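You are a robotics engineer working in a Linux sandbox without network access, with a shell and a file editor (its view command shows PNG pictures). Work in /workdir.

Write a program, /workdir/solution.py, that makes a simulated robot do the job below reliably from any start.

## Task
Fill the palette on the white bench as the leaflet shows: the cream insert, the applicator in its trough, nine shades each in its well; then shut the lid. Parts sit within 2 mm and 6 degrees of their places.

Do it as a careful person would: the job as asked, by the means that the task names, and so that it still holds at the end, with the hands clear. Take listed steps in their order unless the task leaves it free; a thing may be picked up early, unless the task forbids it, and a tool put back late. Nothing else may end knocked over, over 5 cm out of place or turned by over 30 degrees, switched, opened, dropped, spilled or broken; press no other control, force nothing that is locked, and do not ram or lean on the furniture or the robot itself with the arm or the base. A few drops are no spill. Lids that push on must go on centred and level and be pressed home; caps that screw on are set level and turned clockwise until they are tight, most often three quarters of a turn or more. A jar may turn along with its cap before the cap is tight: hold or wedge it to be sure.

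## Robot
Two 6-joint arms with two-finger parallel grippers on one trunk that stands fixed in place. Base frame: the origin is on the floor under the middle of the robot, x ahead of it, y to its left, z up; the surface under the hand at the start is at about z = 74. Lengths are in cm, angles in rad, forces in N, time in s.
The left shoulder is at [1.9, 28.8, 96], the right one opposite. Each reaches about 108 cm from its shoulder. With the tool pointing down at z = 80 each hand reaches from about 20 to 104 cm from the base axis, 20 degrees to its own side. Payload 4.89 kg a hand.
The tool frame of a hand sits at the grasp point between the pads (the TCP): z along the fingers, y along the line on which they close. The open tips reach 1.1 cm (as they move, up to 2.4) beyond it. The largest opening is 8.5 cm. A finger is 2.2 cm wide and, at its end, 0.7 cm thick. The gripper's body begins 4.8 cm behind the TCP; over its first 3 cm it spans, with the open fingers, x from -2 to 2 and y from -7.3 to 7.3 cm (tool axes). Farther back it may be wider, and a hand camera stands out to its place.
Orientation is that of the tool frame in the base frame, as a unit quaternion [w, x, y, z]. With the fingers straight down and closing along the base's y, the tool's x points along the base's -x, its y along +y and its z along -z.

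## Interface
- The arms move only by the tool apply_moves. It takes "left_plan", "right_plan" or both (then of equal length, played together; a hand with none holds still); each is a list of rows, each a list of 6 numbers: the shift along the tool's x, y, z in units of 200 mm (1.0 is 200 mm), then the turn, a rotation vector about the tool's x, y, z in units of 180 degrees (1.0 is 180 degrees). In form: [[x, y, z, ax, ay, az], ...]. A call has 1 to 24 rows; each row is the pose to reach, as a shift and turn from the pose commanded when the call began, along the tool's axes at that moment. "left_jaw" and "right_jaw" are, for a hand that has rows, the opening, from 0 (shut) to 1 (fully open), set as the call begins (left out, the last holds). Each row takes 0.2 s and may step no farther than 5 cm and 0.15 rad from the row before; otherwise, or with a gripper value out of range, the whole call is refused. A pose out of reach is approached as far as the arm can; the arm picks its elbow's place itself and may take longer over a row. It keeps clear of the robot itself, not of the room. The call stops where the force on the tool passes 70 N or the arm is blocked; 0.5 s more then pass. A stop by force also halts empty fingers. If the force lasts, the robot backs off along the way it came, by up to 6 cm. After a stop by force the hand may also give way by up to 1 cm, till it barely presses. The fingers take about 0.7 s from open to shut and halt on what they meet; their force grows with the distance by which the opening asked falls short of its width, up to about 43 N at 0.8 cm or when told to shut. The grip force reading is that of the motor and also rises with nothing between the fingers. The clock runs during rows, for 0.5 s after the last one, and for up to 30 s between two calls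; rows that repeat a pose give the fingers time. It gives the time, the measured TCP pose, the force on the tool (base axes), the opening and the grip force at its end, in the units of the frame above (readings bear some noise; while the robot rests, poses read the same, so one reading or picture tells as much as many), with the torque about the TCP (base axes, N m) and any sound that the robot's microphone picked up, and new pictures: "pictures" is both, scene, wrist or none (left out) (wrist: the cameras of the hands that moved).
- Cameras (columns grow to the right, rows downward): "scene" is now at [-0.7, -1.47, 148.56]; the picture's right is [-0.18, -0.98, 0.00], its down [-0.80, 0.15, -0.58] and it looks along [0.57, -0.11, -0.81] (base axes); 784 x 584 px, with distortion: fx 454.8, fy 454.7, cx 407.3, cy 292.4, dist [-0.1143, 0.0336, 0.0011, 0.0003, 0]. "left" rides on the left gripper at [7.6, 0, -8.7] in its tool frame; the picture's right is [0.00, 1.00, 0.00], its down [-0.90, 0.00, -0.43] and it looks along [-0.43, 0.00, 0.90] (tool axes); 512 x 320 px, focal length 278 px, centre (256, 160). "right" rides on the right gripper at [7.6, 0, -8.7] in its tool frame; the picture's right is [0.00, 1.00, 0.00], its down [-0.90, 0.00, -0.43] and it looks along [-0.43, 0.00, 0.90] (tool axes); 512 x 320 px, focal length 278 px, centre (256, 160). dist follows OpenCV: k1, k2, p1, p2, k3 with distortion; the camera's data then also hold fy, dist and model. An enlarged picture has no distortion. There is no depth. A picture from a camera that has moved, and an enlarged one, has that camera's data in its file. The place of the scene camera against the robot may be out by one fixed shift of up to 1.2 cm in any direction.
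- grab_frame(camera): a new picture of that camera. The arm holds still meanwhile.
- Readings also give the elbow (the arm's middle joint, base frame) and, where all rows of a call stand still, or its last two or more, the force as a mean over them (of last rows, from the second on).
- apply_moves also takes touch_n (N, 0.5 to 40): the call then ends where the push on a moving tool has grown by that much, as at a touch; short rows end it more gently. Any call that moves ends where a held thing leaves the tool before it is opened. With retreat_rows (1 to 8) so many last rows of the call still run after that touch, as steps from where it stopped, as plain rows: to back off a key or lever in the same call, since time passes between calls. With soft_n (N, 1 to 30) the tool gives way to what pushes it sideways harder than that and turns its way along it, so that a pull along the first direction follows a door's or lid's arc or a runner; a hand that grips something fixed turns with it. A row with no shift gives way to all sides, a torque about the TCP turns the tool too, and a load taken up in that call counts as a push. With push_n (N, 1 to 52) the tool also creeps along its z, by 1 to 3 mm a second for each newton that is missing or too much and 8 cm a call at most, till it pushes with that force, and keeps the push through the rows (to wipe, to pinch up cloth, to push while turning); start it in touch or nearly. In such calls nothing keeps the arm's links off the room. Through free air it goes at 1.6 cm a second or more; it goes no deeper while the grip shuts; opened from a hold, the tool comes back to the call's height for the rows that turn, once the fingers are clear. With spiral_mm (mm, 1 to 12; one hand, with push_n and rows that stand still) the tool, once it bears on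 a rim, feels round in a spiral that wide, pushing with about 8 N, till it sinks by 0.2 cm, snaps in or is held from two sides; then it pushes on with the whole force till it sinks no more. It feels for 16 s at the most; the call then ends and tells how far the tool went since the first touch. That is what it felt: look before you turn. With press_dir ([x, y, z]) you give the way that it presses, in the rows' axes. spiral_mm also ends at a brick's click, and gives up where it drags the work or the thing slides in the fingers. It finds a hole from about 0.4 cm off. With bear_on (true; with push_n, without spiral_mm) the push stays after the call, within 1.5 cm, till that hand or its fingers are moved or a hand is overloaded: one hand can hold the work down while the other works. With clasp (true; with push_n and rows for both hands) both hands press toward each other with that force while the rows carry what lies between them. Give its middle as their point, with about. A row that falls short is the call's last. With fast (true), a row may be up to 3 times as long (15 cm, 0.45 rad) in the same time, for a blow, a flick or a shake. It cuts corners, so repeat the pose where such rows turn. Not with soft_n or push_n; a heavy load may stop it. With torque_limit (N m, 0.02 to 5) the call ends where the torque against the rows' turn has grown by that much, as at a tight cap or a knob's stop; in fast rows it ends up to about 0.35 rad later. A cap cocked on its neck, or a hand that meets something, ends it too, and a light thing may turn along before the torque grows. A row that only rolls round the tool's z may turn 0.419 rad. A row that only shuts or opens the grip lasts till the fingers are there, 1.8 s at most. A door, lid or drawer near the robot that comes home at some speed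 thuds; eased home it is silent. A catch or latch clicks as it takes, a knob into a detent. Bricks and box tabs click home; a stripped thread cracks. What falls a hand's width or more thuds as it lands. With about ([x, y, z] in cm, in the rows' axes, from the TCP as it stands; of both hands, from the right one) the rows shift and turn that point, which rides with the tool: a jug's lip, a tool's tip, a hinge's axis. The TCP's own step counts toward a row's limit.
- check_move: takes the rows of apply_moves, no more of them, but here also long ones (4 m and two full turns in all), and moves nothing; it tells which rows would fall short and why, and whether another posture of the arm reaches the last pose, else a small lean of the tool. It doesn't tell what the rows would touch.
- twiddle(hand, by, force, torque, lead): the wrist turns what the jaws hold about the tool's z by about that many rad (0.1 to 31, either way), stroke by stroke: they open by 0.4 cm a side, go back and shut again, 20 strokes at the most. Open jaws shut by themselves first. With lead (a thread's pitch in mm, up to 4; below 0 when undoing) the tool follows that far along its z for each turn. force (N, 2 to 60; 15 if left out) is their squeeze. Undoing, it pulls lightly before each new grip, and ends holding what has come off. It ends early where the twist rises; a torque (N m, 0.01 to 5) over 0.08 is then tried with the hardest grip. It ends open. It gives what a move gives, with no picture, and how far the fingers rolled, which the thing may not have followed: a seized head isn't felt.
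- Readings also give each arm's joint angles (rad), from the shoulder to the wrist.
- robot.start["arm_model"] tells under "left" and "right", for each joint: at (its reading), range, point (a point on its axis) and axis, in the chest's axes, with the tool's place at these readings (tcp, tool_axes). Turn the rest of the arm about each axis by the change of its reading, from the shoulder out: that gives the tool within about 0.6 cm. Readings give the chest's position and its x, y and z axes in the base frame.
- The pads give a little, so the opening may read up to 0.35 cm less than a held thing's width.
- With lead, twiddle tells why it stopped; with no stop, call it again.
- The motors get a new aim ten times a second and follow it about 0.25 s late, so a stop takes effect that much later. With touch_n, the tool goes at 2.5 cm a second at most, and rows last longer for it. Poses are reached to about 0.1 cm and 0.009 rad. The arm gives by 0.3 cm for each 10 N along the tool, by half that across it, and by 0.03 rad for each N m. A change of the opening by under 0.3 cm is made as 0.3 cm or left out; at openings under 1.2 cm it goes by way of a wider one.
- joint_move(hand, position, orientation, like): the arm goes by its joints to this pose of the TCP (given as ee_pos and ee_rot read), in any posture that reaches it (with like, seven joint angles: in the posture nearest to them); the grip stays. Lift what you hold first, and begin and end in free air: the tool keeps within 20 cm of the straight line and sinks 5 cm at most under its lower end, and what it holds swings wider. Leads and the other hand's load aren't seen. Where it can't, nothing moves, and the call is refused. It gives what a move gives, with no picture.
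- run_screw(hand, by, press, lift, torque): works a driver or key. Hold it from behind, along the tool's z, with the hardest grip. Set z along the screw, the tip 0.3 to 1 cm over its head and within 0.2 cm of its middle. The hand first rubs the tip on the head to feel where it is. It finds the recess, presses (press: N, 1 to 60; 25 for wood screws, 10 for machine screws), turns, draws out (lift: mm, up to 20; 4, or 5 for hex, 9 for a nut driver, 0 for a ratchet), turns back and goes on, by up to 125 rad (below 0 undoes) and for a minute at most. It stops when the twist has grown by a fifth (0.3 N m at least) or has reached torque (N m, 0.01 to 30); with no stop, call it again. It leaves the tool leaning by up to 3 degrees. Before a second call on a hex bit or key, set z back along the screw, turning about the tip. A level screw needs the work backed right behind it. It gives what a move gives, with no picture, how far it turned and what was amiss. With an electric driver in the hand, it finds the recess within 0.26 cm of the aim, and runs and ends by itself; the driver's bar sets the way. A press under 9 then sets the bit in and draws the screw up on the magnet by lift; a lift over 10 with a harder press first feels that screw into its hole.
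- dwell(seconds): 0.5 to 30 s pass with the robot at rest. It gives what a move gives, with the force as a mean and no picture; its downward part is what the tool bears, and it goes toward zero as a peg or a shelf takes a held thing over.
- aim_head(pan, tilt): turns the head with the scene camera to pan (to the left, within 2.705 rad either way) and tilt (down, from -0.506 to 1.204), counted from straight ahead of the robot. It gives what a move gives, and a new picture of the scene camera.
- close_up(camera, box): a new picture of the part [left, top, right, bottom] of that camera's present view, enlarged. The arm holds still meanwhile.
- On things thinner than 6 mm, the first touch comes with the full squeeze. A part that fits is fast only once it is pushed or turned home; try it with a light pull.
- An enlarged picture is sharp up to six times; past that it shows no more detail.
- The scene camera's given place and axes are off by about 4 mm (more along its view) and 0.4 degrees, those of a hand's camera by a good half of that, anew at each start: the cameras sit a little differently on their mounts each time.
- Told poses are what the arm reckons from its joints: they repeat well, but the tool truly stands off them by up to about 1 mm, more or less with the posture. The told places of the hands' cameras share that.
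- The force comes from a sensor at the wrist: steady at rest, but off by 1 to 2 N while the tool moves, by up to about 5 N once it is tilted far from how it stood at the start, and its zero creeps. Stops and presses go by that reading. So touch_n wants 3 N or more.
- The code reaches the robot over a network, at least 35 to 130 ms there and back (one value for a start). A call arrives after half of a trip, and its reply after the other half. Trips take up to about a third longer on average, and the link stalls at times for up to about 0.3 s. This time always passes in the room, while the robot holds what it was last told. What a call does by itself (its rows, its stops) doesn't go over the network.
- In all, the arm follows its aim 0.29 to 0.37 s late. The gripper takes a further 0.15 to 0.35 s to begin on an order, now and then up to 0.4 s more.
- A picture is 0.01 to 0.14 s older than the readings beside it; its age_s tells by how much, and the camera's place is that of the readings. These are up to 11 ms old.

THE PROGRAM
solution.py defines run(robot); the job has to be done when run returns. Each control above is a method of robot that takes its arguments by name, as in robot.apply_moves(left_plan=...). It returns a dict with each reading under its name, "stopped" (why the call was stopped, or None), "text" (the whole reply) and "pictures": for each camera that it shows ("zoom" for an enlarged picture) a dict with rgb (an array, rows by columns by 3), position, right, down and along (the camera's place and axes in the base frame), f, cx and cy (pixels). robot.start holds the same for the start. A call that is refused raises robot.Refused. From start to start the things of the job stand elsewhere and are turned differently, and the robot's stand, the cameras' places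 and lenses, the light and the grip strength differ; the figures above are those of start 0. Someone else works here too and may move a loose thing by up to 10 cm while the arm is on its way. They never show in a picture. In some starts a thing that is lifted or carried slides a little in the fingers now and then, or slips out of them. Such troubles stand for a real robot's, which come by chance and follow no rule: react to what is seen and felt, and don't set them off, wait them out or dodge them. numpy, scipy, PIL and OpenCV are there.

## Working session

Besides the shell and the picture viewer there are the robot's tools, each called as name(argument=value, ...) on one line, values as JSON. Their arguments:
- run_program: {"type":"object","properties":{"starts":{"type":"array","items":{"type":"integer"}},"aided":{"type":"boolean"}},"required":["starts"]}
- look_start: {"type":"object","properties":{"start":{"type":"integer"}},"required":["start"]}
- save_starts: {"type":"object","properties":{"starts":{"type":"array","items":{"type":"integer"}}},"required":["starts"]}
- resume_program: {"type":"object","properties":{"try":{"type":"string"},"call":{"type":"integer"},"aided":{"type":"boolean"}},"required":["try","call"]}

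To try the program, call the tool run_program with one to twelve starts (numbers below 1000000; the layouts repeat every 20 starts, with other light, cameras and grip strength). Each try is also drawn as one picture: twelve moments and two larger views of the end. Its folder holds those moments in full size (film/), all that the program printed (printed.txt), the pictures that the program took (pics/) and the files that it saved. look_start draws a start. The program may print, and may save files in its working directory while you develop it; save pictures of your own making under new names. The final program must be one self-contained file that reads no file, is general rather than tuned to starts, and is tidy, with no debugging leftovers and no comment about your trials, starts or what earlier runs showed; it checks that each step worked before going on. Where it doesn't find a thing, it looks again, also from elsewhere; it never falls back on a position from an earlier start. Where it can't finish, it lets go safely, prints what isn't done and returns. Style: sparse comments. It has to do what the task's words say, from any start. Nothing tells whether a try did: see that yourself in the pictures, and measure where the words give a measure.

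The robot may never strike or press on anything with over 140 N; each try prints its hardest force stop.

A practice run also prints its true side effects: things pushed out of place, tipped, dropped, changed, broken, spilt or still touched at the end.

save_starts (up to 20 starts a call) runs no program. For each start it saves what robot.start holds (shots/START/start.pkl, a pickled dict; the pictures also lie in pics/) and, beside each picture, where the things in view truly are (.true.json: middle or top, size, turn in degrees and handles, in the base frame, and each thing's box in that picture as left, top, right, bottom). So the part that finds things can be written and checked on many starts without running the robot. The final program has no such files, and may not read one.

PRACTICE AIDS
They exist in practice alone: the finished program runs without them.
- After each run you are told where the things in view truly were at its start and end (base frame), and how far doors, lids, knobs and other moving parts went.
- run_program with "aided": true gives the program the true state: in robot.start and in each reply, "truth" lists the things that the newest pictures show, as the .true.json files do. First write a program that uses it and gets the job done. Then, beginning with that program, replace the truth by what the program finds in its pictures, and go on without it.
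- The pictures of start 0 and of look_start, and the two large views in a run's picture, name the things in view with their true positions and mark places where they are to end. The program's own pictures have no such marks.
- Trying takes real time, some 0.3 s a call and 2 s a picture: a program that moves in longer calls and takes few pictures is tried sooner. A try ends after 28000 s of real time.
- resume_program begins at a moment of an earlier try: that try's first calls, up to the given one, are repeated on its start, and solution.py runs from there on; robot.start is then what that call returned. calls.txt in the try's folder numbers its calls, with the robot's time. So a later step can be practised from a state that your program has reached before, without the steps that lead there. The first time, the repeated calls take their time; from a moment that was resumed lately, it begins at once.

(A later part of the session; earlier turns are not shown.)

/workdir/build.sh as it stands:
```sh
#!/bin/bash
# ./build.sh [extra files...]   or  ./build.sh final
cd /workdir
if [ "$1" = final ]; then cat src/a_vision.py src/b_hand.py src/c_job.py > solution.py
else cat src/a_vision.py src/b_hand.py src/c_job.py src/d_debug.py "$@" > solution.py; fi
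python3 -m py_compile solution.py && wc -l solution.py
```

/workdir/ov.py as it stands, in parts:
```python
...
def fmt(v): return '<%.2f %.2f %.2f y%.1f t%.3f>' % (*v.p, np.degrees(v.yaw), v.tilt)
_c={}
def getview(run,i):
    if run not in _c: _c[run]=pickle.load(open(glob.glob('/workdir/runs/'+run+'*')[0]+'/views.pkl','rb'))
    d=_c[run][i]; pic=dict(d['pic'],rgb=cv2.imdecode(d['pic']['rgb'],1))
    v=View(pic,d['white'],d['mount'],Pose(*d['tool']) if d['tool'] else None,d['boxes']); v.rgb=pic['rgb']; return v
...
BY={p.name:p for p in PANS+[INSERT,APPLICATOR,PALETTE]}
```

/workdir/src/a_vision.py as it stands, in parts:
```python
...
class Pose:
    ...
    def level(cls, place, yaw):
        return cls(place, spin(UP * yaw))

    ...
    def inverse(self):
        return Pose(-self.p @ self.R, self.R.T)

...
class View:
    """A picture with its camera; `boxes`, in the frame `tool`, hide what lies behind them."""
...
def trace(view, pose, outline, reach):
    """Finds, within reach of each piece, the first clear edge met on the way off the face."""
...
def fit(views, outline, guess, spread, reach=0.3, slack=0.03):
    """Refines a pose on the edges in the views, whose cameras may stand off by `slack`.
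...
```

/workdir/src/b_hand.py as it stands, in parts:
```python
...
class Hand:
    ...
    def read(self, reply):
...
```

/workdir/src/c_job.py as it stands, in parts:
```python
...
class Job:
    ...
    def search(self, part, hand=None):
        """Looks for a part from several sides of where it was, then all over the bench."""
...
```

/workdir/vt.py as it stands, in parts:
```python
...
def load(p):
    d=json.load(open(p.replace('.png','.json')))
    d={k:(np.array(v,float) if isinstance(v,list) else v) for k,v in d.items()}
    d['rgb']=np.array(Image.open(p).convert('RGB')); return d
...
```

run_program(starts=[0,4,5,18,19], aided=true)

```text
start 0: the program ran to its end; ended at 501 s after 250 calls; force stops 0; side effects: none; picture: runs/026_start0/film.png
truly, at the start (base frame, cm): papaya palette middle [48.0, -8.3, 74.6], turned -127.0 degrees; nine well insert middle [59.9, -35.1, 75.4], turned -90.0 degrees; square ivory matte pan middle [42.1, 27.3, 75.5], turned -85.0 degrees; round peach metallic pan middle [50.5, -35.1, 75.5], turned -90.0 degrees; square lemon shimmer pan middle [44.5, -28.3, 75.5], turned -90.0 degrees; square pink metallic pan middle [49.2, 14.3, 75.5], turned -85.0 degrees; round coral red matte pan middle [42.7, 20.6, 75.5], turned -85.0 degrees; square marigold satin pan middle [44.4, -41.9, 75.5], turned -90.0 degrees; square lilac matte pan middle [48.1, 27.8, 75.5], turned -85.0 degrees; round berry glitter pan middle [50.5, -28.3, 75.5], turned -90.0 degrees; round cocoa satin pan middle [43.2, 13.8, 75.5], turned -85.0 degrees; sponge applicator middle [58.3, 21.8, 75.6], turned -175.0 degrees; square lagoon matte pan middle [50.4, -41.9, 75.5], turned -90.0 degrees; square fern shimmer pan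 middle [48.6, 21.0, 75.5], turned -85.0 degrees; left eyeshadow tray middle [52.2, 21.3, 74.8], turned -85.0 degrees; right eyeshadow tray middle [54.1, -35.1, 74.6], turned -90.0 degrees
truly, at the end (base frame, cm): papaya palette middle [48.0, -8.3, 74.6], turned -127.0 degrees; nine well insert middle [59.9, -35.1, 75.4], turned -90.0 degrees; square ivory matte pan middle [53.5, -8.3, 74.9], turned -126.0 degrees; round peach metallic pan middle [51.5, -10.9, 74.9], turned -126.0 degrees; square lemon shimmer pan middle [44.7, -28.2, 75.5], turned -92.0 degrees; square pink metallic pan middle [49.2, 14.3, 75.5], turned -85.0 degrees; round coral red matte pan middle [42.7, 20.6, 75.5], turned -85.0 degrees; square lilac matte pan middle [48.1, 27.8, 75.5], turned -85.0 degrees; round berry glitter pan middle [50.5, -28.3, 75.5], turned -90.0 degrees; round cocoa satin pan middle [43.2, 13.8, 75.5], turned -85.0 degrees; sponge applicator middle [58.3, 21.8, 75.6], turned -175.0 degrees; round cobalt metallic pan middle [44.5, -35.1, 75.5], turned -90.0 degrees; right eyeshadow tray middle [54.1, -35.1, 74.6], turned -90.0 degrees; papaya palette lid middle [58.4, -16.0, 79.7], turned to 140.0 degrees (shut 0.0, open 140.0); leaflet middle [82.0, -14.5, 87.3], turned -96.0 degrees
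truly, parts that move: papaya palette lid turns from 0 (shut) to 140 (open) degrees: 140 at the start, 140 to 140 on the way, 140 at the end
Traceback (most recent call last):
  File "solution.py", line 1500, in run
    try: experiment(robot)
         ~~~~~~~~~~^^^^^^^
  File "solution.py", line 1512, in experiment
    hand, held = job.pick(part, False)
                 ~~~~~~~~^^^^^^^^^^^^^
  File "solution.py", line 1101, in pick
    raise Stuck(f"the {part.name} can't be picked up")
<run_path>.Stuck: the lemon can't be picked up

start 4: the program ran to its end; ended at 859 s after 447 calls; force stops 0; side effects: pp berry is still touched; picture: runs/026_start4/film.png
truly, at the start (base frame, cm): papaya palette middle [47.7, -8.7, 74.6], turned -90.0 degrees; nine well insert middle [62.4, -33.0, 75.4], turned -81.0 degrees; square ivory matte pan middle [43.3, 24.1, 75.5], turned -79.0 degrees; round peach metallic pan middle [53.1, -34.5, 75.5], turned -81.0 degrees; square lemon shimmer pan middle [46.1, -28.8, 75.5], turned -81.0 degrees; square pink metallic pan middle [51.8, 12.0, 75.5], turned -79.0 degrees; round coral red matte pan middle [44.6, 17.5, 75.5], turned -79.0 degrees; square marigold satin pan middle [48.3, -42.2, 75.5], turned -81.0 degrees; square lilac matte pan middle [49.2, 25.3, 75.5], turned -79.0 degrees; round berry glitter pan middle [52.0, -27.8, 75.5], turned -81.0 degrees; round cocoa satin pan middle [45.9, 10.8, 75.5], turned -79.0 degrees; sponge applicator middle [60.0, 20.5, 75.6], turned -169.0 degrees; square fern shimmer pan middle [50.5, 18.6, 75.5], turned -79.0 degrees; left eyeshadow tray middle [54.0, 19.3, 74.8], turned -79.0 degrees; papaya palette lid middle [60.6, -8.8, 79.7], turned to 140.0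 degrees (shut 0.0, open 140.0); square lagoon matte pan middle [54.3, -41.2, 75.5], turned -81.0 degrees
truly, at the end (base frame, cm): papaya palette middle [47.7, -8.7, 74.6], turned -90.0 degrees; nine well insert middle [62.4, -33.0, 75.4], turned -81.0 degrees; square ivory matte pan middle [52.1, -5.4, 74.9], turned -92.0 degrees; round peach metallic pan middle [52.2, -9.2, 74.9], turned -82.0 degrees; square lemon shimmer pan middle [51.7, -12.1, 74.9], turned -90.0 degrees; square pink metallic pan middle [48.9, -5.7, 74.9], turned -91.0 degrees; round coral red matte pan middle [48.9, -8.8, 74.9], turned -79.0 degrees; square marigold satin pan middle [48.7, -12.2, 74.9], turned -91.0 degrees; square lilac matte pan middle [45.2, -5.6, 74.9], turned -91.0 degrees; round berry glitter pan middle [54.9, -45.0, 112.1], turned -51.0 degrees; round cocoa satin pan middle [45.4, -12.1, 74.9], turned -79.0 degrees; sponge applicator middle [60.0, 20.5, 75.6], turned -169.0 degrees; papaya palette lid middle [60.6, -8.8, 79.7], turned to 140.0 degrees (shut 0.0, open 140.0); round cobalt metallic pan middle [47.2, -35.5, 75.5], turned -81.0 degrees; right eyeshadow tray middle [56.7, -33.9, 74.6], turned -81.0 degrees; square lagoon matte pan middle [54.3, -41.2, 75.5], turned -81.0 degrees
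truly, parts that move: papaya palette lid turns from 0 (shut) to 140 (open) degrees: 140 at the start, 140 to 140 on the way, 140 at the end

start 5: the program ran to its end; ended at 509 s after 256 calls; force stops 0; side effects: none; picture: runs/026_start5/film.png
truly, at the start (base frame, cm): papaya palette middle [65.7, -13.0, 74.6], turned 71.0 degrees; nine well insert middle [66.3, -40.0, 75.4], turned -99.0 degrees; square ivory matte pan middle [50.5, 22.4, 75.5], turned -95.0 degrees; round peach metallic pan middle [57.0, -38.6, 75.5], turned -99.0 degrees; square lemon shimmer pan middle [52.1, -31.0, 75.5], turned -99.0 degrees; square pink metallic pan middle [55.3, 8.3, 75.5], turned -95.0 degrees; round coral red matte pan middle [49.9, 15.6, 75.5], turned -95.0 degrees; square marigold satin pan middle [50.0, -44.4, 75.5], turned -99.0 degrees; square lilac matte pan middle [56.4, 21.9, 75.5], turned -95.0 degrees; round berry glitter pan middle [58.0, -31.9, 75.5], turned -99.0 degrees; round cocoa satin pan middle [49.4, 8.8, 75.5], turned -95.0 degrees; sponge applicator middle [65.5, 14.3, 75.6], turned 175.0 degrees; papaya palette lid middle [53.4, -8.8, 79.7], turned to 140.0 degrees (shut 0.0, open 140.0); square fern shimmer pan middle [55.9, 15.1, 75.5], turned -95.0 degrees; left eyeshadow tray middle [59.5, 14.8, 74.8], turned -95.0 degrees; square lagoon matte pan middle [56.0, -45.3, 75.5], turned -99.0 degrees
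truly, at the end (base frame, cm): papaya palette middle [65.7, -13.0, 74.6], turned 71.0 degrees; nine well insert middle [66.3, -40.0, 75.4], turned -99.0 degrees; square ivory matte pan middle [60.3, -14.7, 74.9], turned -109.0 degrees; round peach metallic pan middle [61.5, -11.6, 74.9], turned -117.0 degrees; square lemon shimmer pan middle [51.9, -30.7, 75.5], turned -101.0 degrees; square pink metallic pan middle [55.3, 8.3, 75.5], turned -95.0 degrees; round coral red matte pan middle [49.9, 15.6, 75.5], turned -95.0 degrees; square marigold satin pan middle [50.0, -44.4, 75.5], turned -99.0 degrees; square lilac matte pan middle [56.4, 21.9, 75.5], turned -95.0 degrees; round berry glitter pan middle [58.0, -31.9, 75.5], turned -99.0 degrees; round cocoa satin pan middle [49.4, 8.8, 75.5], turned -95.0 degrees; sponge applicator middle [65.5, 14.3, 75.6], turned 175.0 degrees; round cobalt metallic pan middle [51.0, -37.7, 75.5], turned -99.0 degrees; right eyeshadow tray middle [60.5, -39.1, 74.6], turned -99.0 degrees; papaya palette lid middle [53.4, -8.8, 79.7], turned to 140.0 degrees (shut 0.0, open 140.0); leaflet middle [92.5, -17.5, 87.3], turned -98.0 degrees
truly, parts that move: papaya palette lid turns from 0 (shut) to 140 (open) degrees: 140 at the start, 140 to 140 on the way, 140 at the end
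Traceback (most recent call last):
  File "solution.py", line 1500, in run
    try: experiment(robot)
         ~~~~~~~~~~^^^^^^^
  File "solution.py", line 1512, in experiment
    hand, held = job.pick(part, False)
                 ~~~~~~~~^^^^^^^^^^^^^
  File "solution.py", line 1101, in pick
    raise Stuck(f"the {part.name} can't be picked up")
<run_path>.Stuck: the lemon can't be picked up

start 18: the program ran to its end; ended at 534 s after 269 calls; force stops 0; side effects: none; picture: runs/026_start18/film.png
truly, at the start (base frame, cm): papaya palette middle [63.8, -13.1, 74.6], turned -46.0 degrees; nine well insert middle [65.7, -42.2, 75.4], turned -83.0 degrees; square ivory matte pan middle [50.3, 20.6, 75.5], turned -77.0 degrees; round peach metallic pan middle [56.4, -43.3, 75.5], turned -83.0 degrees; square lemon shimmer pan middle [49.6, -37.2, 75.5], turned -83.0 degrees; square pink metallic pan middle [59.1, 8.7, 75.5], turned -77.0 degrees; round coral red matte pan middle [51.8, 14.0, 75.5], turned -77.0 degrees; square marigold satin pan middle [51.2, -50.7, 75.5], turned -83.0 degrees; square lilac matte pan middle [56.1, 22.0, 75.5], turned -77.0 degrees; round berry glitter pan middle [55.6, -36.5, 75.5], turned -83.0 degrees; round cocoa satin pan middle [53.3, 7.4, 75.5], turned -77.0 degrees; sponge applicator middle [67.1, 17.5, 75.6], turned -167.0 degrees; round cobalt metallic pan middle [50.4, -44.0, 75.5], turned -83.0 degrees; papaya palette lid middle [73.2, -4.2, 79.7], turned to 140.0 degrees (shut 0.0, open 140.0); square fern shimmer pan middle [57.6, 15.3, 75.5], turned -77.0 degrees; left eyeshadow tray middle [61.1, 16.1, 74.8], turned -77.0 degrees
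truly, at the end (base frame, cm): papaya palette middle [63.8, -13.1, 74.6], turned -46.0 degrees; nine well insert middle [65.7, -42.2, 75.4], turned -83.0 degrees; square ivory matte pan middle [65.1, -7.9, 74.9], turned -47.0 degrees; round peach metallic pan middle [67.1, -10.1, 74.9], turned -41.0 degrees; square lemon shimmer pan middle [69.4, -12.5, 74.9], turned -47.0 degrees; square pink metallic pan middle [59.1, 8.7, 75.5], turned -78.0 degrees; round coral red matte pan middle [51.8, 14.0, 75.5], turned -77.0 degrees; square marigold satin pan middle [51.2, -50.7, 75.5], turned -83.0 degrees; square lilac matte pan middle [56.1, 22.0, 75.5], turned -77.0 degrees; round berry glitter pan middle [55.6, -36.5, 75.5], turned -83.0 degrees; round cocoa satin pan middle [53.3, 7.4, 75.5], turned -77.0 degrees; square fern shimmer pan middle [57.6, 15.3, 75.5], turned -77.0 degrees; left eyeshadow tray middle [61.1, 16.1, 74.8], turned -77.0 degrees; papaya palette lid middle [73.2, -4.2, 79.7], turned to 140.0 degrees (shut 0.0, open 140.0); leaflet middle [91.8, -6.5, 87.3], turned -97.0 degrees; round cobalt metallic pan middle [50.4, -44.0, 75.5], turned -83.0 degrees
truly, parts that move: papaya palette lid turns from 0 (shut) to 140 (open) degrees: 140 at the start, 140 to 140 on the way, 140 at the end
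Traceback (most recent call last):
  File "solution.py", line 1500, in run
    try: experiment(robot)
         ~~~~~~~~~~^^^^^^^
  File "solution.py", line 1512, in experiment
    hand, held = job.pick(part, False)
                 ~~~~~~~~^^^^^^^^^^^^^
  File "solution.py", line 1101, in pick
    raise Stuck(f"the {part.name} can't be picked up")
<run_path>.Stuck: the pink can't be picked up

start 19: the program ran to its end; ended at 502 s after 252 calls; force stops 0; side effects: none; picture: runs/026_start19/film.png
truly, at the start (base frame, cm): papaya palette middle [48.6, -9.8, 74.6], turned 8.0 degrees; nine well insert middle [55.0, -36.6, 75.4], turned -88.0 degrees; square ivory matte pan middle [39.0, 30.3, 75.5], turned -81.0 degrees; round peach metallic pan middle [45.6, -36.9, 75.5], turned -88.0 degrees; square lemon shimmer pan middle [39.4, -30.3, 75.5], turned -88.0 degrees; square pink metallic pan middle [47.1, 17.8, 75.5], turned -81.0 degrees; round coral red matte pan middle [40.0, 23.6, 75.5], turned -81.0 degrees; square marigold satin pan middle [39.8, -43.9, 75.5], turned -88.0 degrees; square lilac matte pan middle [44.9, 31.2, 75.5], turned -81.0 degrees; round berry glitter pan middle [45.4, -30.1, 75.5], turned -88.0 degrees; round cocoa satin pan middle [41.1, 16.9, 75.5], turned -81.0 degrees; sponge applicator middle [55.5, 26.1, 75.6], turned -171.0 degrees; papaya palette lid middle [46.7, 3.0, 79.7], turned to 140.0 degrees (shut 0.0, open 140.0); right eyeshadow tray middle [49.2, -36.8, 74.6], turned -88.0 degrees; square lagoon matte pan middle [45.8, -43.7, 75.5], turned -88.0 degrees; round cobalt metallic pan middle [39.6, -37.1, 75.5], turned -88.0 degrees
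truly, at the end (base frame, cm): papaya palette middle [48.6, -9.8, 74.6], turned 8.0 degrees; nine well insert middle [55.1, -36.4, 75.4], turned -89.0 degrees; square ivory matte pan middle [44.7, -6.6, 74.9], turned -81.0 degrees; round peach metallic pan middle [47.9, -5.3, 74.9], turned -82.0 degrees; square lemon shimmer pan middle [40.0, -29.5, 75.5], turned -90.0 degrees; square pink metallic pan middle [47.1, 17.8, 75.5], turned -81.0 degrees; round coral red matte pan middle [40.0, 23.6, 75.5], turned -81.0 degrees; square lilac matte pan middle [44.9, 31.2, 75.5], turned -81.0 degrees; round berry glitter pan middle [45.6, -29.8, 75.5], turned -89.0 degrees; round cocoa satin pan middle [41.1, 16.9, 75.5], turned -81.0 degrees; sponge applicator middle [55.5, 26.1, 75.6], turned -171.0 degrees; round cobalt metallic pan middle [39.7, -36.7, 75.5], turned -89.0 degrees; right eyeshadow tray middle [49.3, -36.5, 74.6], turned -89.0 degrees; papaya palette lid middle [46.7, 3.0, 79.7], turned to 140.0 degrees (shut 0.0, open 140.0); leaflet middle [78.4, -11.8, 87.3], turned -92.0 degrees; square fern shimmer pan middle [46.0, 24.5, 75.5], turned -81.0 degrees
truly, parts that move: papaya palette lid turns from 0 (shut) to 140 (open) degrees: 140 at the start, 140 to 140 on the way, 140 at the end
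Traceback (most recent call last):
  File "solution.py", line 1500, in run
    try: experiment(robot)
         ~~~~~~~~~~^^^^^^^
  File "solution.py", line 1512, in experiment
    hand, held = job.pick(part, False)
                 ~~~~~~~~^^^^^^^^^^^^^
  File "solution.py", line 1101, in pick
    raise Stuck(f"the {part.name} can't be picked up")
<run_path>.Stuck: the lemon can't be picked up
```

```bash
cd /workdir && cat runs/026_*/res.txt | sort; cat runs/026_*/printed.txt
```

```text
V0 l r -0.01 -0.00 pal 0.0 0.0
V1 l s 0.01 -0.00 pal 0.0 0.0
V1 r s -0.00 -0.00 pal 0.0 0.0
V2 l s -0.30 -0.30 pal 0.0 0.0
V2 r r 0.11 -0.40 pal 0.0 0.0
V3 r s -0.40 0.10 pal 0.0 0.0
V4 l r 0.00 0.00 pal 0.0 0.0
V4 l s 0.00 -0.30 pal 0.0 0.0
Traceback (most recent call last):
  File "solution.py", line 1500, in run
    try: experiment(robot)
         ~~~~~~~~~~^^^^^^^
  File "solution.py", line 1512, in experiment
    hand, held = job.pick(part, False)
                 ~~~~~~~~^^^^^^^^^^^^^
  File "solution.py", line 1101, in pick
    raise Stuck(f"the {part.name} can't be picked up")
<run_path>.Stuck: the lemon can't be picked up

Traceback (most recent call last):
  File "solution.py", line 1500, in run
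    try: experiment(robot)
         ~~~~~~~~~~^^^^^^^
  File "solution.py", line 1512, in experiment
    hand, held = job.pick(part, False)
                 ~~~~~~~~^^^^^^^^^^^^^
  File "solution.py", line 1101, in pick
    raise Stuck(f"the {part.name} can't be picked up")
<run_path>.Stuck: the pink can't be picked up

Traceback (most recent call last):
  File "solution.py", line 1500, in run
    try: experiment(robot)
         ~~~~~~~~~~^^^^^^^
  File "solution.py", line 1512, in experiment
    hand, held = job.pick(part, False)
                 ~~~~~~~~^^^^^^^^^^^^^
  File "solution.py", line 1101, in pick
    raise Stuck(f"the {part.name} can't be picked up")
<run_path>.Stuck: the lemon can't be picked up

Traceback (most recent call last):
  File "solution.py", line 1500, in run
    try: experiment(robot)
         ~~~~~~~~~~^^^^^^^
  File "solution.py", line 1512, in experiment
    hand, held = job.pick(part, False)
                 ~~~~~~~~^^^^^^^^^^^^^
  File "solution.py", line 1101, in pick
    raise Stuck(f"the {part.name} can't be picked up")
<run_path>.Stuck: the lemon can't be picked up
```

```bash
cd /workdir && sed -i 's/^VARIANTS = .*/VARIANTS = [(0.7, 2.2, [2.68]), (0.7, 2.2, [5.0])]/; s/^    open(.res.txt., .w.).write/        open("res.txt", "w").write/' exp/e4.py && tail -4 exp/e4.py && ./build.sh exp/base.py exp/e4.py
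```

```text
        tell(robot, hand); R = hand.pose.R
        d = (np.array(true_of(part)['centre']) - t0) @ R; dp = (np.array(TRUE['papaya palette']['centre']) - p0) @ R
        out.append('V%d %s %s %.2f %.2f pal %.1f %.1f' % (v, hand.name[0], part.shape[0], d[0], d[1], dp[0], dp[1]))
        open("res.txt", "w").write('\n'.join(out) + '\n')
1524 solution.py
```

run_program(starts=[0,18,19], aided=true)

```text
start 0: the program ran to its end; ended at 460 s after 251 calls; force stops 0; side effects: none; picture: runs/027_start0/film.png
truly, at the start (base frame, cm): papaya palette middle [48.0, -8.3, 74.6], turned -127.0 degrees; nine well insert middle [59.9, -35.1, 75.4], turned -90.0 degrees; square ivory matte pan middle [42.1, 27.3, 75.5], turned -85.0 degrees; round peach metallic pan middle [50.5, -35.1, 75.5], turned -90.0 degrees; square lemon shimmer pan middle [44.5, -28.3, 75.5], turned -90.0 degrees; square pink metallic pan middle [49.2, 14.3, 75.5], turned -85.0 degrees; round coral red matte pan middle [42.7, 20.6, 75.5], turned -85.0 degrees; square marigold satin pan middle [44.4, -41.9, 75.5], turned -90.0 degrees; square lilac matte pan middle [48.1, 27.8, 75.5], turned -85.0 degrees; round berry glitter pan middle [50.5, -28.3, 75.5], turned -90.0 degrees; round cocoa satin pan middle [43.2, 13.8, 75.5], turned -85.0 degrees; sponge applicator middle [58.3, 21.8, 75.6], turned -175.0 degrees; square lagoon matte pan middle [50.4, -41.9, 75.5], turned -90.0 degrees; square fern shimmer pan middle [48.6, 21.0, 75.5], turned -85.0 degrees; left eyeshadow tray middle [52.2, 21.3, 74.8], turned -85.0 degrees; right eyeshadow tray middle [54.1, -35.1, 74.6], turned -90.0 degrees
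truly, at the end (base frame, cm): papaya palette middle [52.3, -4.8, 74.6], turned -139.0 degrees; nine well insert middle [59.9, -35.1, 75.4], turned -90.0 degrees; square ivory matte pan middle [58.0, -5.9, 74.9], turned -48.0 degrees; round peach metallic pan middle [55.3, -8.3, 74.9], turned -49.0 degrees; square lemon shimmer pan middle [52.6, -10.4, 74.9], turned -49.0 degrees; square pink metallic pan middle [55.6, -3.3, 74.9], turned -49.0 degrees; round coral red matte pan middle [53.0, -5.3, 74.9], turned -45.0 degrees; square marigold satin pan middle [50.4, -7.8, 74.9], turned -49.0 degrees; square lilac matte pan middle [53.5, -1.1, 74.9], turned -49.0 degrees; round berry glitter pan middle [50.8, -3.2, 74.9], turned -49.0 degrees; round cocoa satin pan middle [48.3, -5.2, 74.9], turned -47.0 degrees; sponge applicator middle [58.3, 21.8, 75.6], turned -175.0 degrees; papaya palette lid middle [60.8, -14.5, 79.7], turned to 140.0 degrees (shut 0.0, open 140.0); square fern shimmer pan middle [48.6, 21.0, 75.5], turned -85.0 degrees; left eyeshadow tray middle [52.2, 21.3, 74.8], turned -85.0 degrees; round cobalt metallic pan middle [44.5, -35.1, 75.5], turned -90.0 degrees
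truly, parts that move: papaya palette lid turns from 0 (shut) to 140 (open) degrees: 140 at the start, 140 to 140 on the way, 140 at the end

start 18: the program ran to its end; ended at 407 s after 225 calls; force stops 0; side effects: none; picture: runs/027_start18/film.png
truly, at the start (base frame, cm): papaya palette middle [63.8, -13.1, 74.6], turned -46.0 degrees; nine well insert middle [65.7, -42.2, 75.4], turned -83.0 degrees; square ivory matte pan middle [50.3, 20.6, 75.5], turned -77.0 degrees; round peach metallic pan middle [56.4, -43.3, 75.5], turned -83.0 degrees; square lemon shimmer pan middle [49.6, -37.2, 75.5], turned -83.0 degrees; square pink metallic pan middle [59.1, 8.7, 75.5], turned -77.0 degrees; round coral red matte pan middle [51.8, 14.0, 75.5], turned -77.0 degrees; square marigold satin pan middle [51.2, -50.7, 75.5], turned -83.0 degrees; square lilac matte pan middle [56.1, 22.0, 75.5], turned -77.0 degrees; round berry glitter pan middle [55.6, -36.5, 75.5], turned -83.0 degrees; round cocoa satin pan middle [53.3, 7.4, 75.5], turned -77.0 degrees; sponge applicator middle [67.1, 17.5, 75.6], turned -167.0 degrees; round cobalt metallic pan middle [50.4, -44.0, 75.5], turned -83.0 degrees; papaya palette lid middle [73.2, -4.2, 79.7], turned to 140.0 degrees (shut 0.0, open 140.0); square fern shimmer pan middle [57.6, 15.3, 75.5], turned -77.0 degrees; left eyeshadow tray middle [61.1, 16.1, 74.8], turned -77.0 degrees
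truly, at the end (base frame, cm): papaya palette middle [63.8, -13.1, 74.6], turned -46.0 degrees; nine well insert middle [65.7, -42.2, 75.4], turned -83.0 degrees; square ivory matte pan middle [64.7, -8.0, 74.9], turned -45.0 degrees; round peach metallic pan middle [67.2, -10.3, 74.9], turned -41.0 degrees; square lemon shimmer pan middle [69.3, -12.5, 74.9], turned -47.0 degrees; square pink metallic pan middle [62.7, -10.2, 74.9], turned -49.0 degrees; round coral red matte pan middle [64.7, -12.6, 74.9], turned -32.0 degrees; square marigold satin pan middle [66.9, -14.8, 74.9], turned -47.0 degrees; square lilac matte pan middle [59.7, -12.2, 74.9], turned -47.0 degrees; round berry glitter pan middle [62.0, -14.5, 74.9], turned -40.0 degrees; round cocoa satin pan middle [64.3, -17.2, 74.9], turned -33.0 degrees; papaya palette lid middle [73.2, -4.2, 79.7], turned to 140.0 degrees (shut 0.0, open 140.0); right eyeshadow tray middle [59.9, -42.9, 74.6], turned -83.0 degrees; leaflet middle [91.8, -6.5, 87.3], turned -97.0 degrees; round cobalt metallic pan middle [50.4, -44.0, 75.5], turned -83.0 degrees; left eyeshadow tray middle [61.1, 16.1, 74.8], turned -77.0 degrees
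truly, parts that move: papaya palette lid turns from 0 (shut) to 140 (open) degrees: 140 at the start, 140 to 140 on the way, 140 at the end

start 19: the program ran to its end; ended at 406 s after 222 calls; force stops 0; side effects: none; picture: runs/027_start19/film.png
truly, at the start (base frame, cm): papaya palette middle [48.6, -9.8, 74.6], turned 8.0 degrees; nine well insert middle [55.0, -36.6, 75.4], turned -88.0 degrees; square ivory matte pan middle [39.0, 30.3, 75.5], turned -81.0 degrees; round peach metallic pan middle [45.6, -36.9, 75.5], turned -88.0 degrees; square lemon shimmer pan middle [39.4, -30.3, 75.5], turned -88.0 degrees; square pink metallic pan middle [47.1, 17.8, 75.5], turned -81.0 degrees; round coral red matte pan middle [40.0, 23.6, 75.5], turned -81.0 degrees; square marigold satin pan middle [39.8, -43.9, 75.5], turned -88.0 degrees; square lilac matte pan middle [44.9, 31.2, 75.5], turned -81.0 degrees; round berry glitter pan middle [45.4, -30.1, 75.5], turned -88.0 degrees; round cocoa satin pan middle [41.1, 16.9, 75.5], turned -81.0 degrees; sponge applicator middle [55.5, 26.1, 75.6], turned -171.0 degrees; papaya palette lid middle [46.7, 3.0, 79.7], turned to 140.0 degrees (shut 0.0, open 140.0); right eyeshadow tray middle [49.2, -36.8, 74.6], turned -88.0 degrees; square lagoon matte pan middle [45.8, -43.7, 75.5], turned -88.0 degrees; round cobalt metallic pan middle [39.6, -37.1, 75.5], turned -88.0 degrees
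truly, at the end (base frame, cm): papaya palette middle [48.6, -9.8, 74.6], turned 8.0 degrees; nine well insert middle [55.0, -36.6, 75.4], turned -88.0 degrees; square ivory matte pan middle [44.6, -6.0, 74.9], turned -82.0 degrees; round peach metallic pan middle [47.9, -5.2, 74.9], turned -81.0 degrees; square lemon shimmer pan middle [51.3, -4.9, 74.9], turned -82.0 degrees; square pink metallic pan middle [44.8, -9.7, 74.9], turned -80.0 degrees; round coral red matte pan middle [48.4, -8.6, 74.9], turned -72.0 degrees; square marigold satin pan middle [51.8, -8.2, 74.9], turned -81.0 degrees; square lilac matte pan middle [45.5, -12.6, 74.9], turned -82.0 degrees; round berry glitter pan middle [48.9, -12.1, 74.9], turned -81.0 degrees; round cocoa satin pan middle [52.2, -11.7, 74.9], turned -72.0 degrees; papaya palette lid middle [46.7, 3.0, 79.7], turned to 140.0 degrees (shut 0.0, open 140.0); right eyeshadow tray middle [49.2, -36.8, 74.6], turned -88.0 degrees; leaflet middle [78.4, -11.8, 87.3], turned -92.0 degrees; round cobalt metallic pan middle [39.6, -37.1, 75.5], turned -88.0 degrees; square lagoon matte pan middle [45.8, -43.7, 75.5], turned -88.0 degrees
truly, parts that move: papaya palette lid turns from 0 (shut) to 140 (open) degrees: 140 at the start, 140 to 140 on the way, 140 at the end
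```

```bash
cd /workdir && cat runs/027_*/res.txt | sort; cat runs/027_*/printed.txt
```

```text
V0 l r -0.11 -0.08 pal 0.0 0.0
V0 l r 0.00 0.01 pal 0.0 0.0
V0 l r 0.02 0.10 pal 0.0 0.0
V0 l r 0.08 -0.35 pal 0.0 0.0
V0 l s -0.00 -0.00 pal 0.0 0.0
V0 l s -0.00 0.00 pal 0.0 0.0
V0 l s -0.28 -0.29 pal 0.0 0.0
V0 l s 0.00 0.00 pal 0.0 0.0
V0 l s 0.14 -0.00 pal 0.0 0.0
V0 r r -0.13 -0.15 pal 0.0 0.0
V0 r r 0.01 -0.14 pal 0.0 0.0
V0 r s -0.00 0.00 pal 0.0 0.0
V0 r s 0.00 -0.00 pal 0.0 0.0
V0 r s 0.06 0.07 pal 0.0 0.0
V1 l r 0.00 0.00 pal 0.0 0.0
V1 l r 0.12 0.29 pal 0.0 0.0
V1 l s -0.19 -0.37 pal 0.0 0.0
V1 l s -0.37 -0.45 pal 0.0 0.0
V1 l s 0.09 -0.21 pal 0.0 0.0
V1 l s 0.15 -0.57 pal 0.0 0.0
V1 r r -0.00 0.00 pal 0.0 0.0
V1 r r -0.06 -0.36 pal 0.0 0.0
V1 r r -0.07 0.21 pal 0.0 0.0
V1 r r 0.07 0.21 pal 0.0 0.0
V1 r s -0.00 0.00 pal 0.0 0.0
V1 r s 0.00 0.00 pal 0.0 0.0
V1 r s 0.00 0.01 pal 0.0 0.0
```

```bash
cd /workdir && cat > ih.py <<'E'
from ov import *
import re, os
def cases(runs):
    for d in sorted(sum([glob.glob('runs/'+r+'*') for r in runs], [])):
        if not os.path.exists(d+'/trace.txt'): continue
        L=open(d+'/trace.txt').read().split('\n'); first={}
        for k,l in enumerate(L):
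            if m:=re.search(r'< grip +(\w+) (\w+) .* -> <(\S+) (\S+) (\S+) y\S+ t(\S+)>',l): first[m[2]]=[float(m[i]) for i in (3,4,5,6)]
            if m:=re.search(r'< in_hand +(\w+) V(\d+) (\w+)',l):
                t=re.search(r'\[ *(\S+) +(\S+) +(\S+) *\] tilt (\d+)',L[k+1].split('held')[1]) if 'TRUE' in L[k+1] else None
                if t and m[3] in first: yield d[5:],m[1],int(m[2]),BY[m[3]],first[m[3]],[float(t[i]) for i in (1,2,3,4)]
if __name__=='__main__':
    out=[]
    for run,hand,vid,part,h,t in cases(['014','015','016','021']):
        v=getview(run,vid)
        out.append((run,hand,vid,part.name,h,t,dict(_c[run][vid])))
        if len(_c)>1: _c.pop(next(iter(_c)))
    pickle.dump(out,open('/tmp/ih.pkl','wb')); print(len(out))
E
python3 ih.py && cat > ih2.py <<'E'
from ov import *
D=pickle.load(open('/tmp/ih.pkl','rb'))
def mkview(d):
    pic=dict(d['pic'],rgb=cv2.imdecode(d['pic']['rgb'],1))
    v=View(pic,d['white'],d['mount'],Pose(*d['tool']),d['boxes']); v.rgb=pic['rgb']; return v
if __name__=='__main__':
  for run,hand,vid,name,h,t,d in D:
    part=BY[name]; v=mkview(d); exp=v.tool@Pose.level(h[:3],0)
    pose,share=fit([v],part.held_outline,exp,(0.06,0.06,0.01,0.003,0.01,0.02),0.2)
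    e=v.tool.inverse()@pose
    if share<0.75 or abs(e.p[0]-h[0])>0.08 or abs(t[2]-h[2])>0.17 or t[3] not in (0,1,89,90): print(run,hand,vid,name,'grip',h,'true',t,'fit',fmt(e),'%.2f'%share)
E
python3 ih2.py
```

```text
Traceback (most recent call last):
  File "/workdir/ih.py", line 16, in <module>
    out.append((run,hand,vid,part.name,h,t,dict(_c[run][vid])))
                                                ^^
NameError: name '_c' is not defined
python3.13: can't open file '/workdir/ih2.py': [Errno 2] No such file or directory
```

```bash
cd /workdir && sed -i 's/^from ov import \*/from ov import *\nfrom ov import _c/' ih.py && python3 ih.py; cat > ih2.py <<'E'
from ov import *
D=pickle.load(open('/tmp/ih.pkl','rb'))
def mkview(d):
    pic=dict(d['pic'],rgb=cv2.imdecode(d['pic']['rgb'],1))
    v=View(pic,d['white'],d['mount'],Pose(*d['tool']),d['boxes']); v.rgb=pic['rgb']; return v
if __name__=='__main__':
  for run,hand,vid,name,h,t,d in D:
    part=BY[name]; v=mkview(d); exp=v.tool@Pose.level(h[:3],0)
    pose,share=fit([v],part.held_outline,exp,(0.06,0.06,0.01,0.003,0.01,0.02),0.2)
    e=v.tool.inverse()@pose
    if share<0.75 or abs(e.p[0]-h[0])>0.08 or abs(t[2]-h[2])>0.17 or t[3] not in (0,1,89,90): print(run,hand,vid,name,'grip',h,'true',t,'fit',fmt(e),'%.2f'%share)
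E
python3 ih2.py
```

```text
348
014_start2 right 18 insert grip [-0.01, 0.0, -1.57, 0.008] true [0.093, -0.002, -1.49, 1.0] fit <-0.10 -0.02 -1.55 y-0.0 t0.008> 0.97
014_start2 left 30 applicator grip [-0.01, 0.0, -1.86, 0.005] true [0.004, -0.005, -1.79, 90.0] fit <0.08 0.00 -1.86 y0.1 t0.015> 0.79
014_start2 left 66 pink grip [0.07, 0.01, -1.7, 0.006] true [0.066, -0.004, -1.595, 1.0] fit <0.10 0.01 -1.70 y0.0 t0.021> 0.69
014_start3 left 89 pink grip [-0.01, -0.02, -1.67, 0.003] true [-0.005, -0.086, -1.655, 0.0] fit <-0.00 -0.03 -1.67 y0.1 t0.018> 0.69
014_start9 right 21 insert grip [-0.0, 0.0, -1.98, 0.004] true [0.067, -0.021, -2.04, 6.0] fit <-0.02 0.01 -1.98 y-1.1 t0.066> 0.79
014_start9 right 24 insert grip [-0.0, 0.0, -1.98, 0.004] true [0.052, -0.016, -2.0, 5.0] fit <-0.06 -0.01 -1.98 y-1.2 t0.053> 0.82
014_start9 right 27 insert grip [-0.0, 0.0, -1.98, 0.004] true [0.071, -0.031, -1.97, 5.0] fit <-0.02 -0.03 -1.98 y-1.0 t0.039> 0.82
014_start9 left 40 applicator grip [0.02, 0.0, -1.86, 0.006] true [0.125, 0.066, -1.81, 90.0] fit <0.02 0.01 -1.86 y-0.1 t0.004> 0.67
015_start0 left 42 ivory grip [0.03, 0.09, -1.73, 0.006] true [0.076, -0.038, -1.695, 1.0] fit <0.13 0.01 -1.73 y0.2 t0.019> 0.81
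015_start0 left 112 cocoa grip [0.02, 0.04, -1.73, 0.0] true [0.081, -0.014, -1.675, 0.0] fit <0.11 0.03 -1.73 y-0.0 t0.002> 1.00
015_start9 left 30 applicator grip [0.01, 0.0, -1.86, 0.004] true [0.119, 0.123, -1.79, 90.0] fit <0.01 0.08 -1.86 y0.4 t0.015> 0.71
015_start9 left 33 applicator grip [0.01, 0.0, -1.86, 0.004] true [0.128, 0.126, -1.81, 90.0] fit <0.03 0.08 -1.86 y0.5 t0.014> 0.71
015_start9 left 35 applicator grip [0.01, 0.0, -1.86, 0.004] true [0.069, 0.038, -1.741, 89.0] fit <0.02 0.06 -1.86 y0.4 t0.014> 0.71
015_start9 left 75 pink grip [-0.01, 0.08, -1.69, 0.003] true [0.084, 0.081, -1.644, 1.0] fit <0.04 0.07 -1.69 y0.2 t0.018> 0.62
016_start11 right 15 insert grip [-0.02, 0.0, -1.62, 0.003] true [-0.076, 0.077, -1.55, 0.0] fit <-0.18 0.12 -1.61 y-0.1 t0.002> 0.97
016_start11 right 18 insert grip [-0.02, 0.0, -1.62, 0.003] true [-0.086, -0.042, -1.5, 1.0] fit <-0.13 0.08 -1.59 y0.0 t0.002> 0.95
016_start11 left 30 applicator grip [-0.01, 0.0, -1.87, 0.004] true [0.092, -0.051, -1.76, 90.0] fit <0.03 -0.05 -1.87 y-0.7 t0.013> 0.67
016_start11 left 33 applicator grip [-0.01, 0.0, -1.87, 0.004] true [0.034, -0.053, -1.78, 91.0] fit <0.01 -0.03 -1.87 y-0.6 t0.015> 0.75
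016_start13 right 65 lemon grip [0.01, -0.03, -1.67, 0.008] true [-0.045, 0.024, -1.665, 0.0] fit <0.02 -0.02 -1.67 y0.4 t0.012> 0.69
016_start13 left 74 pink grip [-0.04, 0.07, -1.67, 0.01] true [-0.014, -0.023, -1.645, 1.0] fit <-0.01 0.07 -1.67 y0.4 t0.011> 0.56
016_start13 left 76 pink grip [-0.04, 0.07, -1.67, 0.01] true [0.01, 0.012, -1.665, 1.0] fit <-0.01 0.05 -1.67 y0.3 t0.011> 0.56
016_start14 left 41 applicator grip [-0.02, 0.0, -1.85, 0.002] true [0.047, -0.01, -1.76, 90.0] fit <-0.03 -0.04 -1.85 y-0.2 t0.011> 0.67
016_start14 left 54 ivory grip [-0.02, -0.06, -1.71, 0.004] true [0.059, -0.058, -1.725, 0.0] fit <-0.07 0.00 -1.71 y-0.1 t0.012> 0.69
016_start14 right 75 lemon grip [0.09, 0.08, -1.67, 0.01] true [-0.031, -0.039, -1.715, 1.0] fit <-0.04 0.07 -1.67 y-0.1 t0.010> 0.94
016_start14 right 77 lemon grip [0.09, 0.08, -1.67, 0.01] true [-0.108, 0.041, -1.635, 1.0] fit <-0.04 0.09 -1.67 y-0.1 t0.009> 0.94
016_start14 right 78 lemon grip [0.09, 0.08, -1.67, 0.01] true [-0.103, -0.014, -1.664, 1.0] fit <-0.03 0.05 -1.67 y-0.1 t0.008> 0.94
016_start14 left 84 pink grip [-0.03, -0.05, -1.65, 0.006] true [-0.018, -0.076, -1.665, 0.0] fit <-0.05 -0.11 -1.65 y-0.4 t0.017> 0.69
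016_start14 left 86 pink grip [-0.03, -0.05, -1.65, 0.006] true [-0.009, -0.037, -1.655, 0.0] fit <-0.04 -0.06 -1.65 y-0.6 t0.013> 0.62
016_start8 left 30 applicator grip [-0.01, 0.0, -1.84, 0.004] true [-0.12, 0.042, -1.729, 90.0] fit <-0.05 0.04 -1.84 y0.3 t0.008> 0.67
016_start8 left 68 pink grip [-0.08, 0.02, -1.73, 0.006] true [-0.003, -0.001, -1.575, 0.0] fit <-0.04 -0.06 -1.73 y0.2 t0.023> 0.69
021_start11 right 22 insert grip [0.07, 0.0, -1.61, 0.003] true [0.101, 0.037, -1.63, 0.0] fit <-0.04 0.11 -1.62 y-0.6 t0.003> 0.97
021_start11 right 25 insert grip [0.07, 0.0, -1.61, 0.003] true [0.012, 0.014, -1.63, 0.0] fit <-0.04 0.11 -1.63 y-0.6 t0.003> 0.97
021_start11 right 27 insert grip [0.07, 0.0, -1.61, 0.003] true [0.048, 0.027, -1.63, 0.0] fit <-0.05 0.11 -1.63 y-0.5 t0.003> 0.95
021_start11 left 39 applicator grip [0.0, 0.0, -1.88, 0.004] true [0.016, -0.057, -1.81, 90.0] fit <-0.00 -0.03 -1.88 y-0.7 t0.012> 0.62
021_start11 left 51 ivory grip [-0.04, -0.04, -1.75, 0.009] true [0.043, -0.052, -1.665, 1.0] fit <-0.05 -0.04 -1.75 y-0.5 t0.016> 0.69
021_start12 left 34 applicator grip [0.02, 0.0, -1.85, 0.009] true [0.067, 0.003, -1.8, 90.0] fit <0.14 0.03 -1.85 y-0.3 t0.009> 0.75
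021_start12 left 37 applicator grip [0.02, 0.0, -1.85, 0.009] true [0.047, 0.012, -1.73, 90.0] fit <0.17 0.02 -1.85 y-0.1 t0.008> 0.79
021_start12 left 71 pink grip [-0.01, 0.06, -1.73, 0.002] true [-0.008, -0.028, -1.705, 0.0] fit <0.04 0.03 -1.73 y0.3 t0.015> 0.69
021_start14 right 16 insert grip [-0.02, 0.0, -1.59, 0.002] true [-0.094, 0.044, -1.59, 0.0] fit <-0.13 0.14 -1.58 y0.1 t0.002> 0.98
021_start14 right 19 insert grip [-0.02, 0.0, -1.59, 0.002] true [-0.07, -0.039, -1.59, 0.0] fit <-0.11 0.12 -1.59 y0.1 t0.001> 0.98
021_start14 left 36 applicator grip [-0.03, 0.0, -1.88, 0.007] true [0.02, -0.062, -1.78, 90.0] fit <-0.02 0.00 -1.88 y-0.5 t0.003> 0.67
021_start14 left 45 ivory grip [-0.01, -0.0, -1.74, 0.006] true [-0.025, -0.076, -1.675, 0.0] fit <0.01 -0.02 -1.74 y-0.2 t0.008> 0.69
021_start14 right 76 lemon grip [0.0, 0.12, -1.66, 0.003] true [-0.11, 0.03, -1.665, 0.0] fit <-0.05 0.16 -1.66 y0.2 t0.015> 0.62
021_start14 left 86 pink grip [-0.05, -0.01, -1.69, 0.002] true [-0.128, -0.092, -1.685, 0.0] fit <-0.08 -0.00 -1.69 y-0.3 t0.016> 0.69
021_start14 left 87 pink grip [-0.05, -0.01, -1.69, 0.002] true [-0.068, -0.071, -1.625, 0.0] fit <-0.09 0.02 -1.69 y-0.0 t0.018> 0.69
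021_start16 right 21 insert grip [-0.02, 0.0, -1.48, 0.007] true [0.001, 0.047, -1.54, 0.0] fit <-0.12 -0.02 -1.48 y-0.1 t0.005> 0.97
021_start16 right 26 insert grip [-0.02, 0.0, -1.48, 0.007] true [-0.018, -0.025, -1.46, 0.0] fit <-0.10 -0.02 -1.49 y-0.0 t0.005> 0.98
021_start16 left 74 pink grip [0.04, -0.03, -1.7, 0.006] true [-0.035, -0.05, -1.605, 1.0] fit <0.09 -0.01 -1.70 y-0.4 t0.019> 0.62
021_start17 left 87 pink grip [0.01, -0.06, -1.72, 0.0] true [0.007, 0.029, -1.625, 0.0] fit <0.00 -0.01 -1.72 y-0.6 t0.015> 0.69
021_start17 left 90 pink grip [0.01, -0.06, -1.72, 0.0] true [0.037, -0.004, -1.675, 0.0] fit <-0.02 -0.04 -1.72 y-0.5 t0.017> 0.69
```

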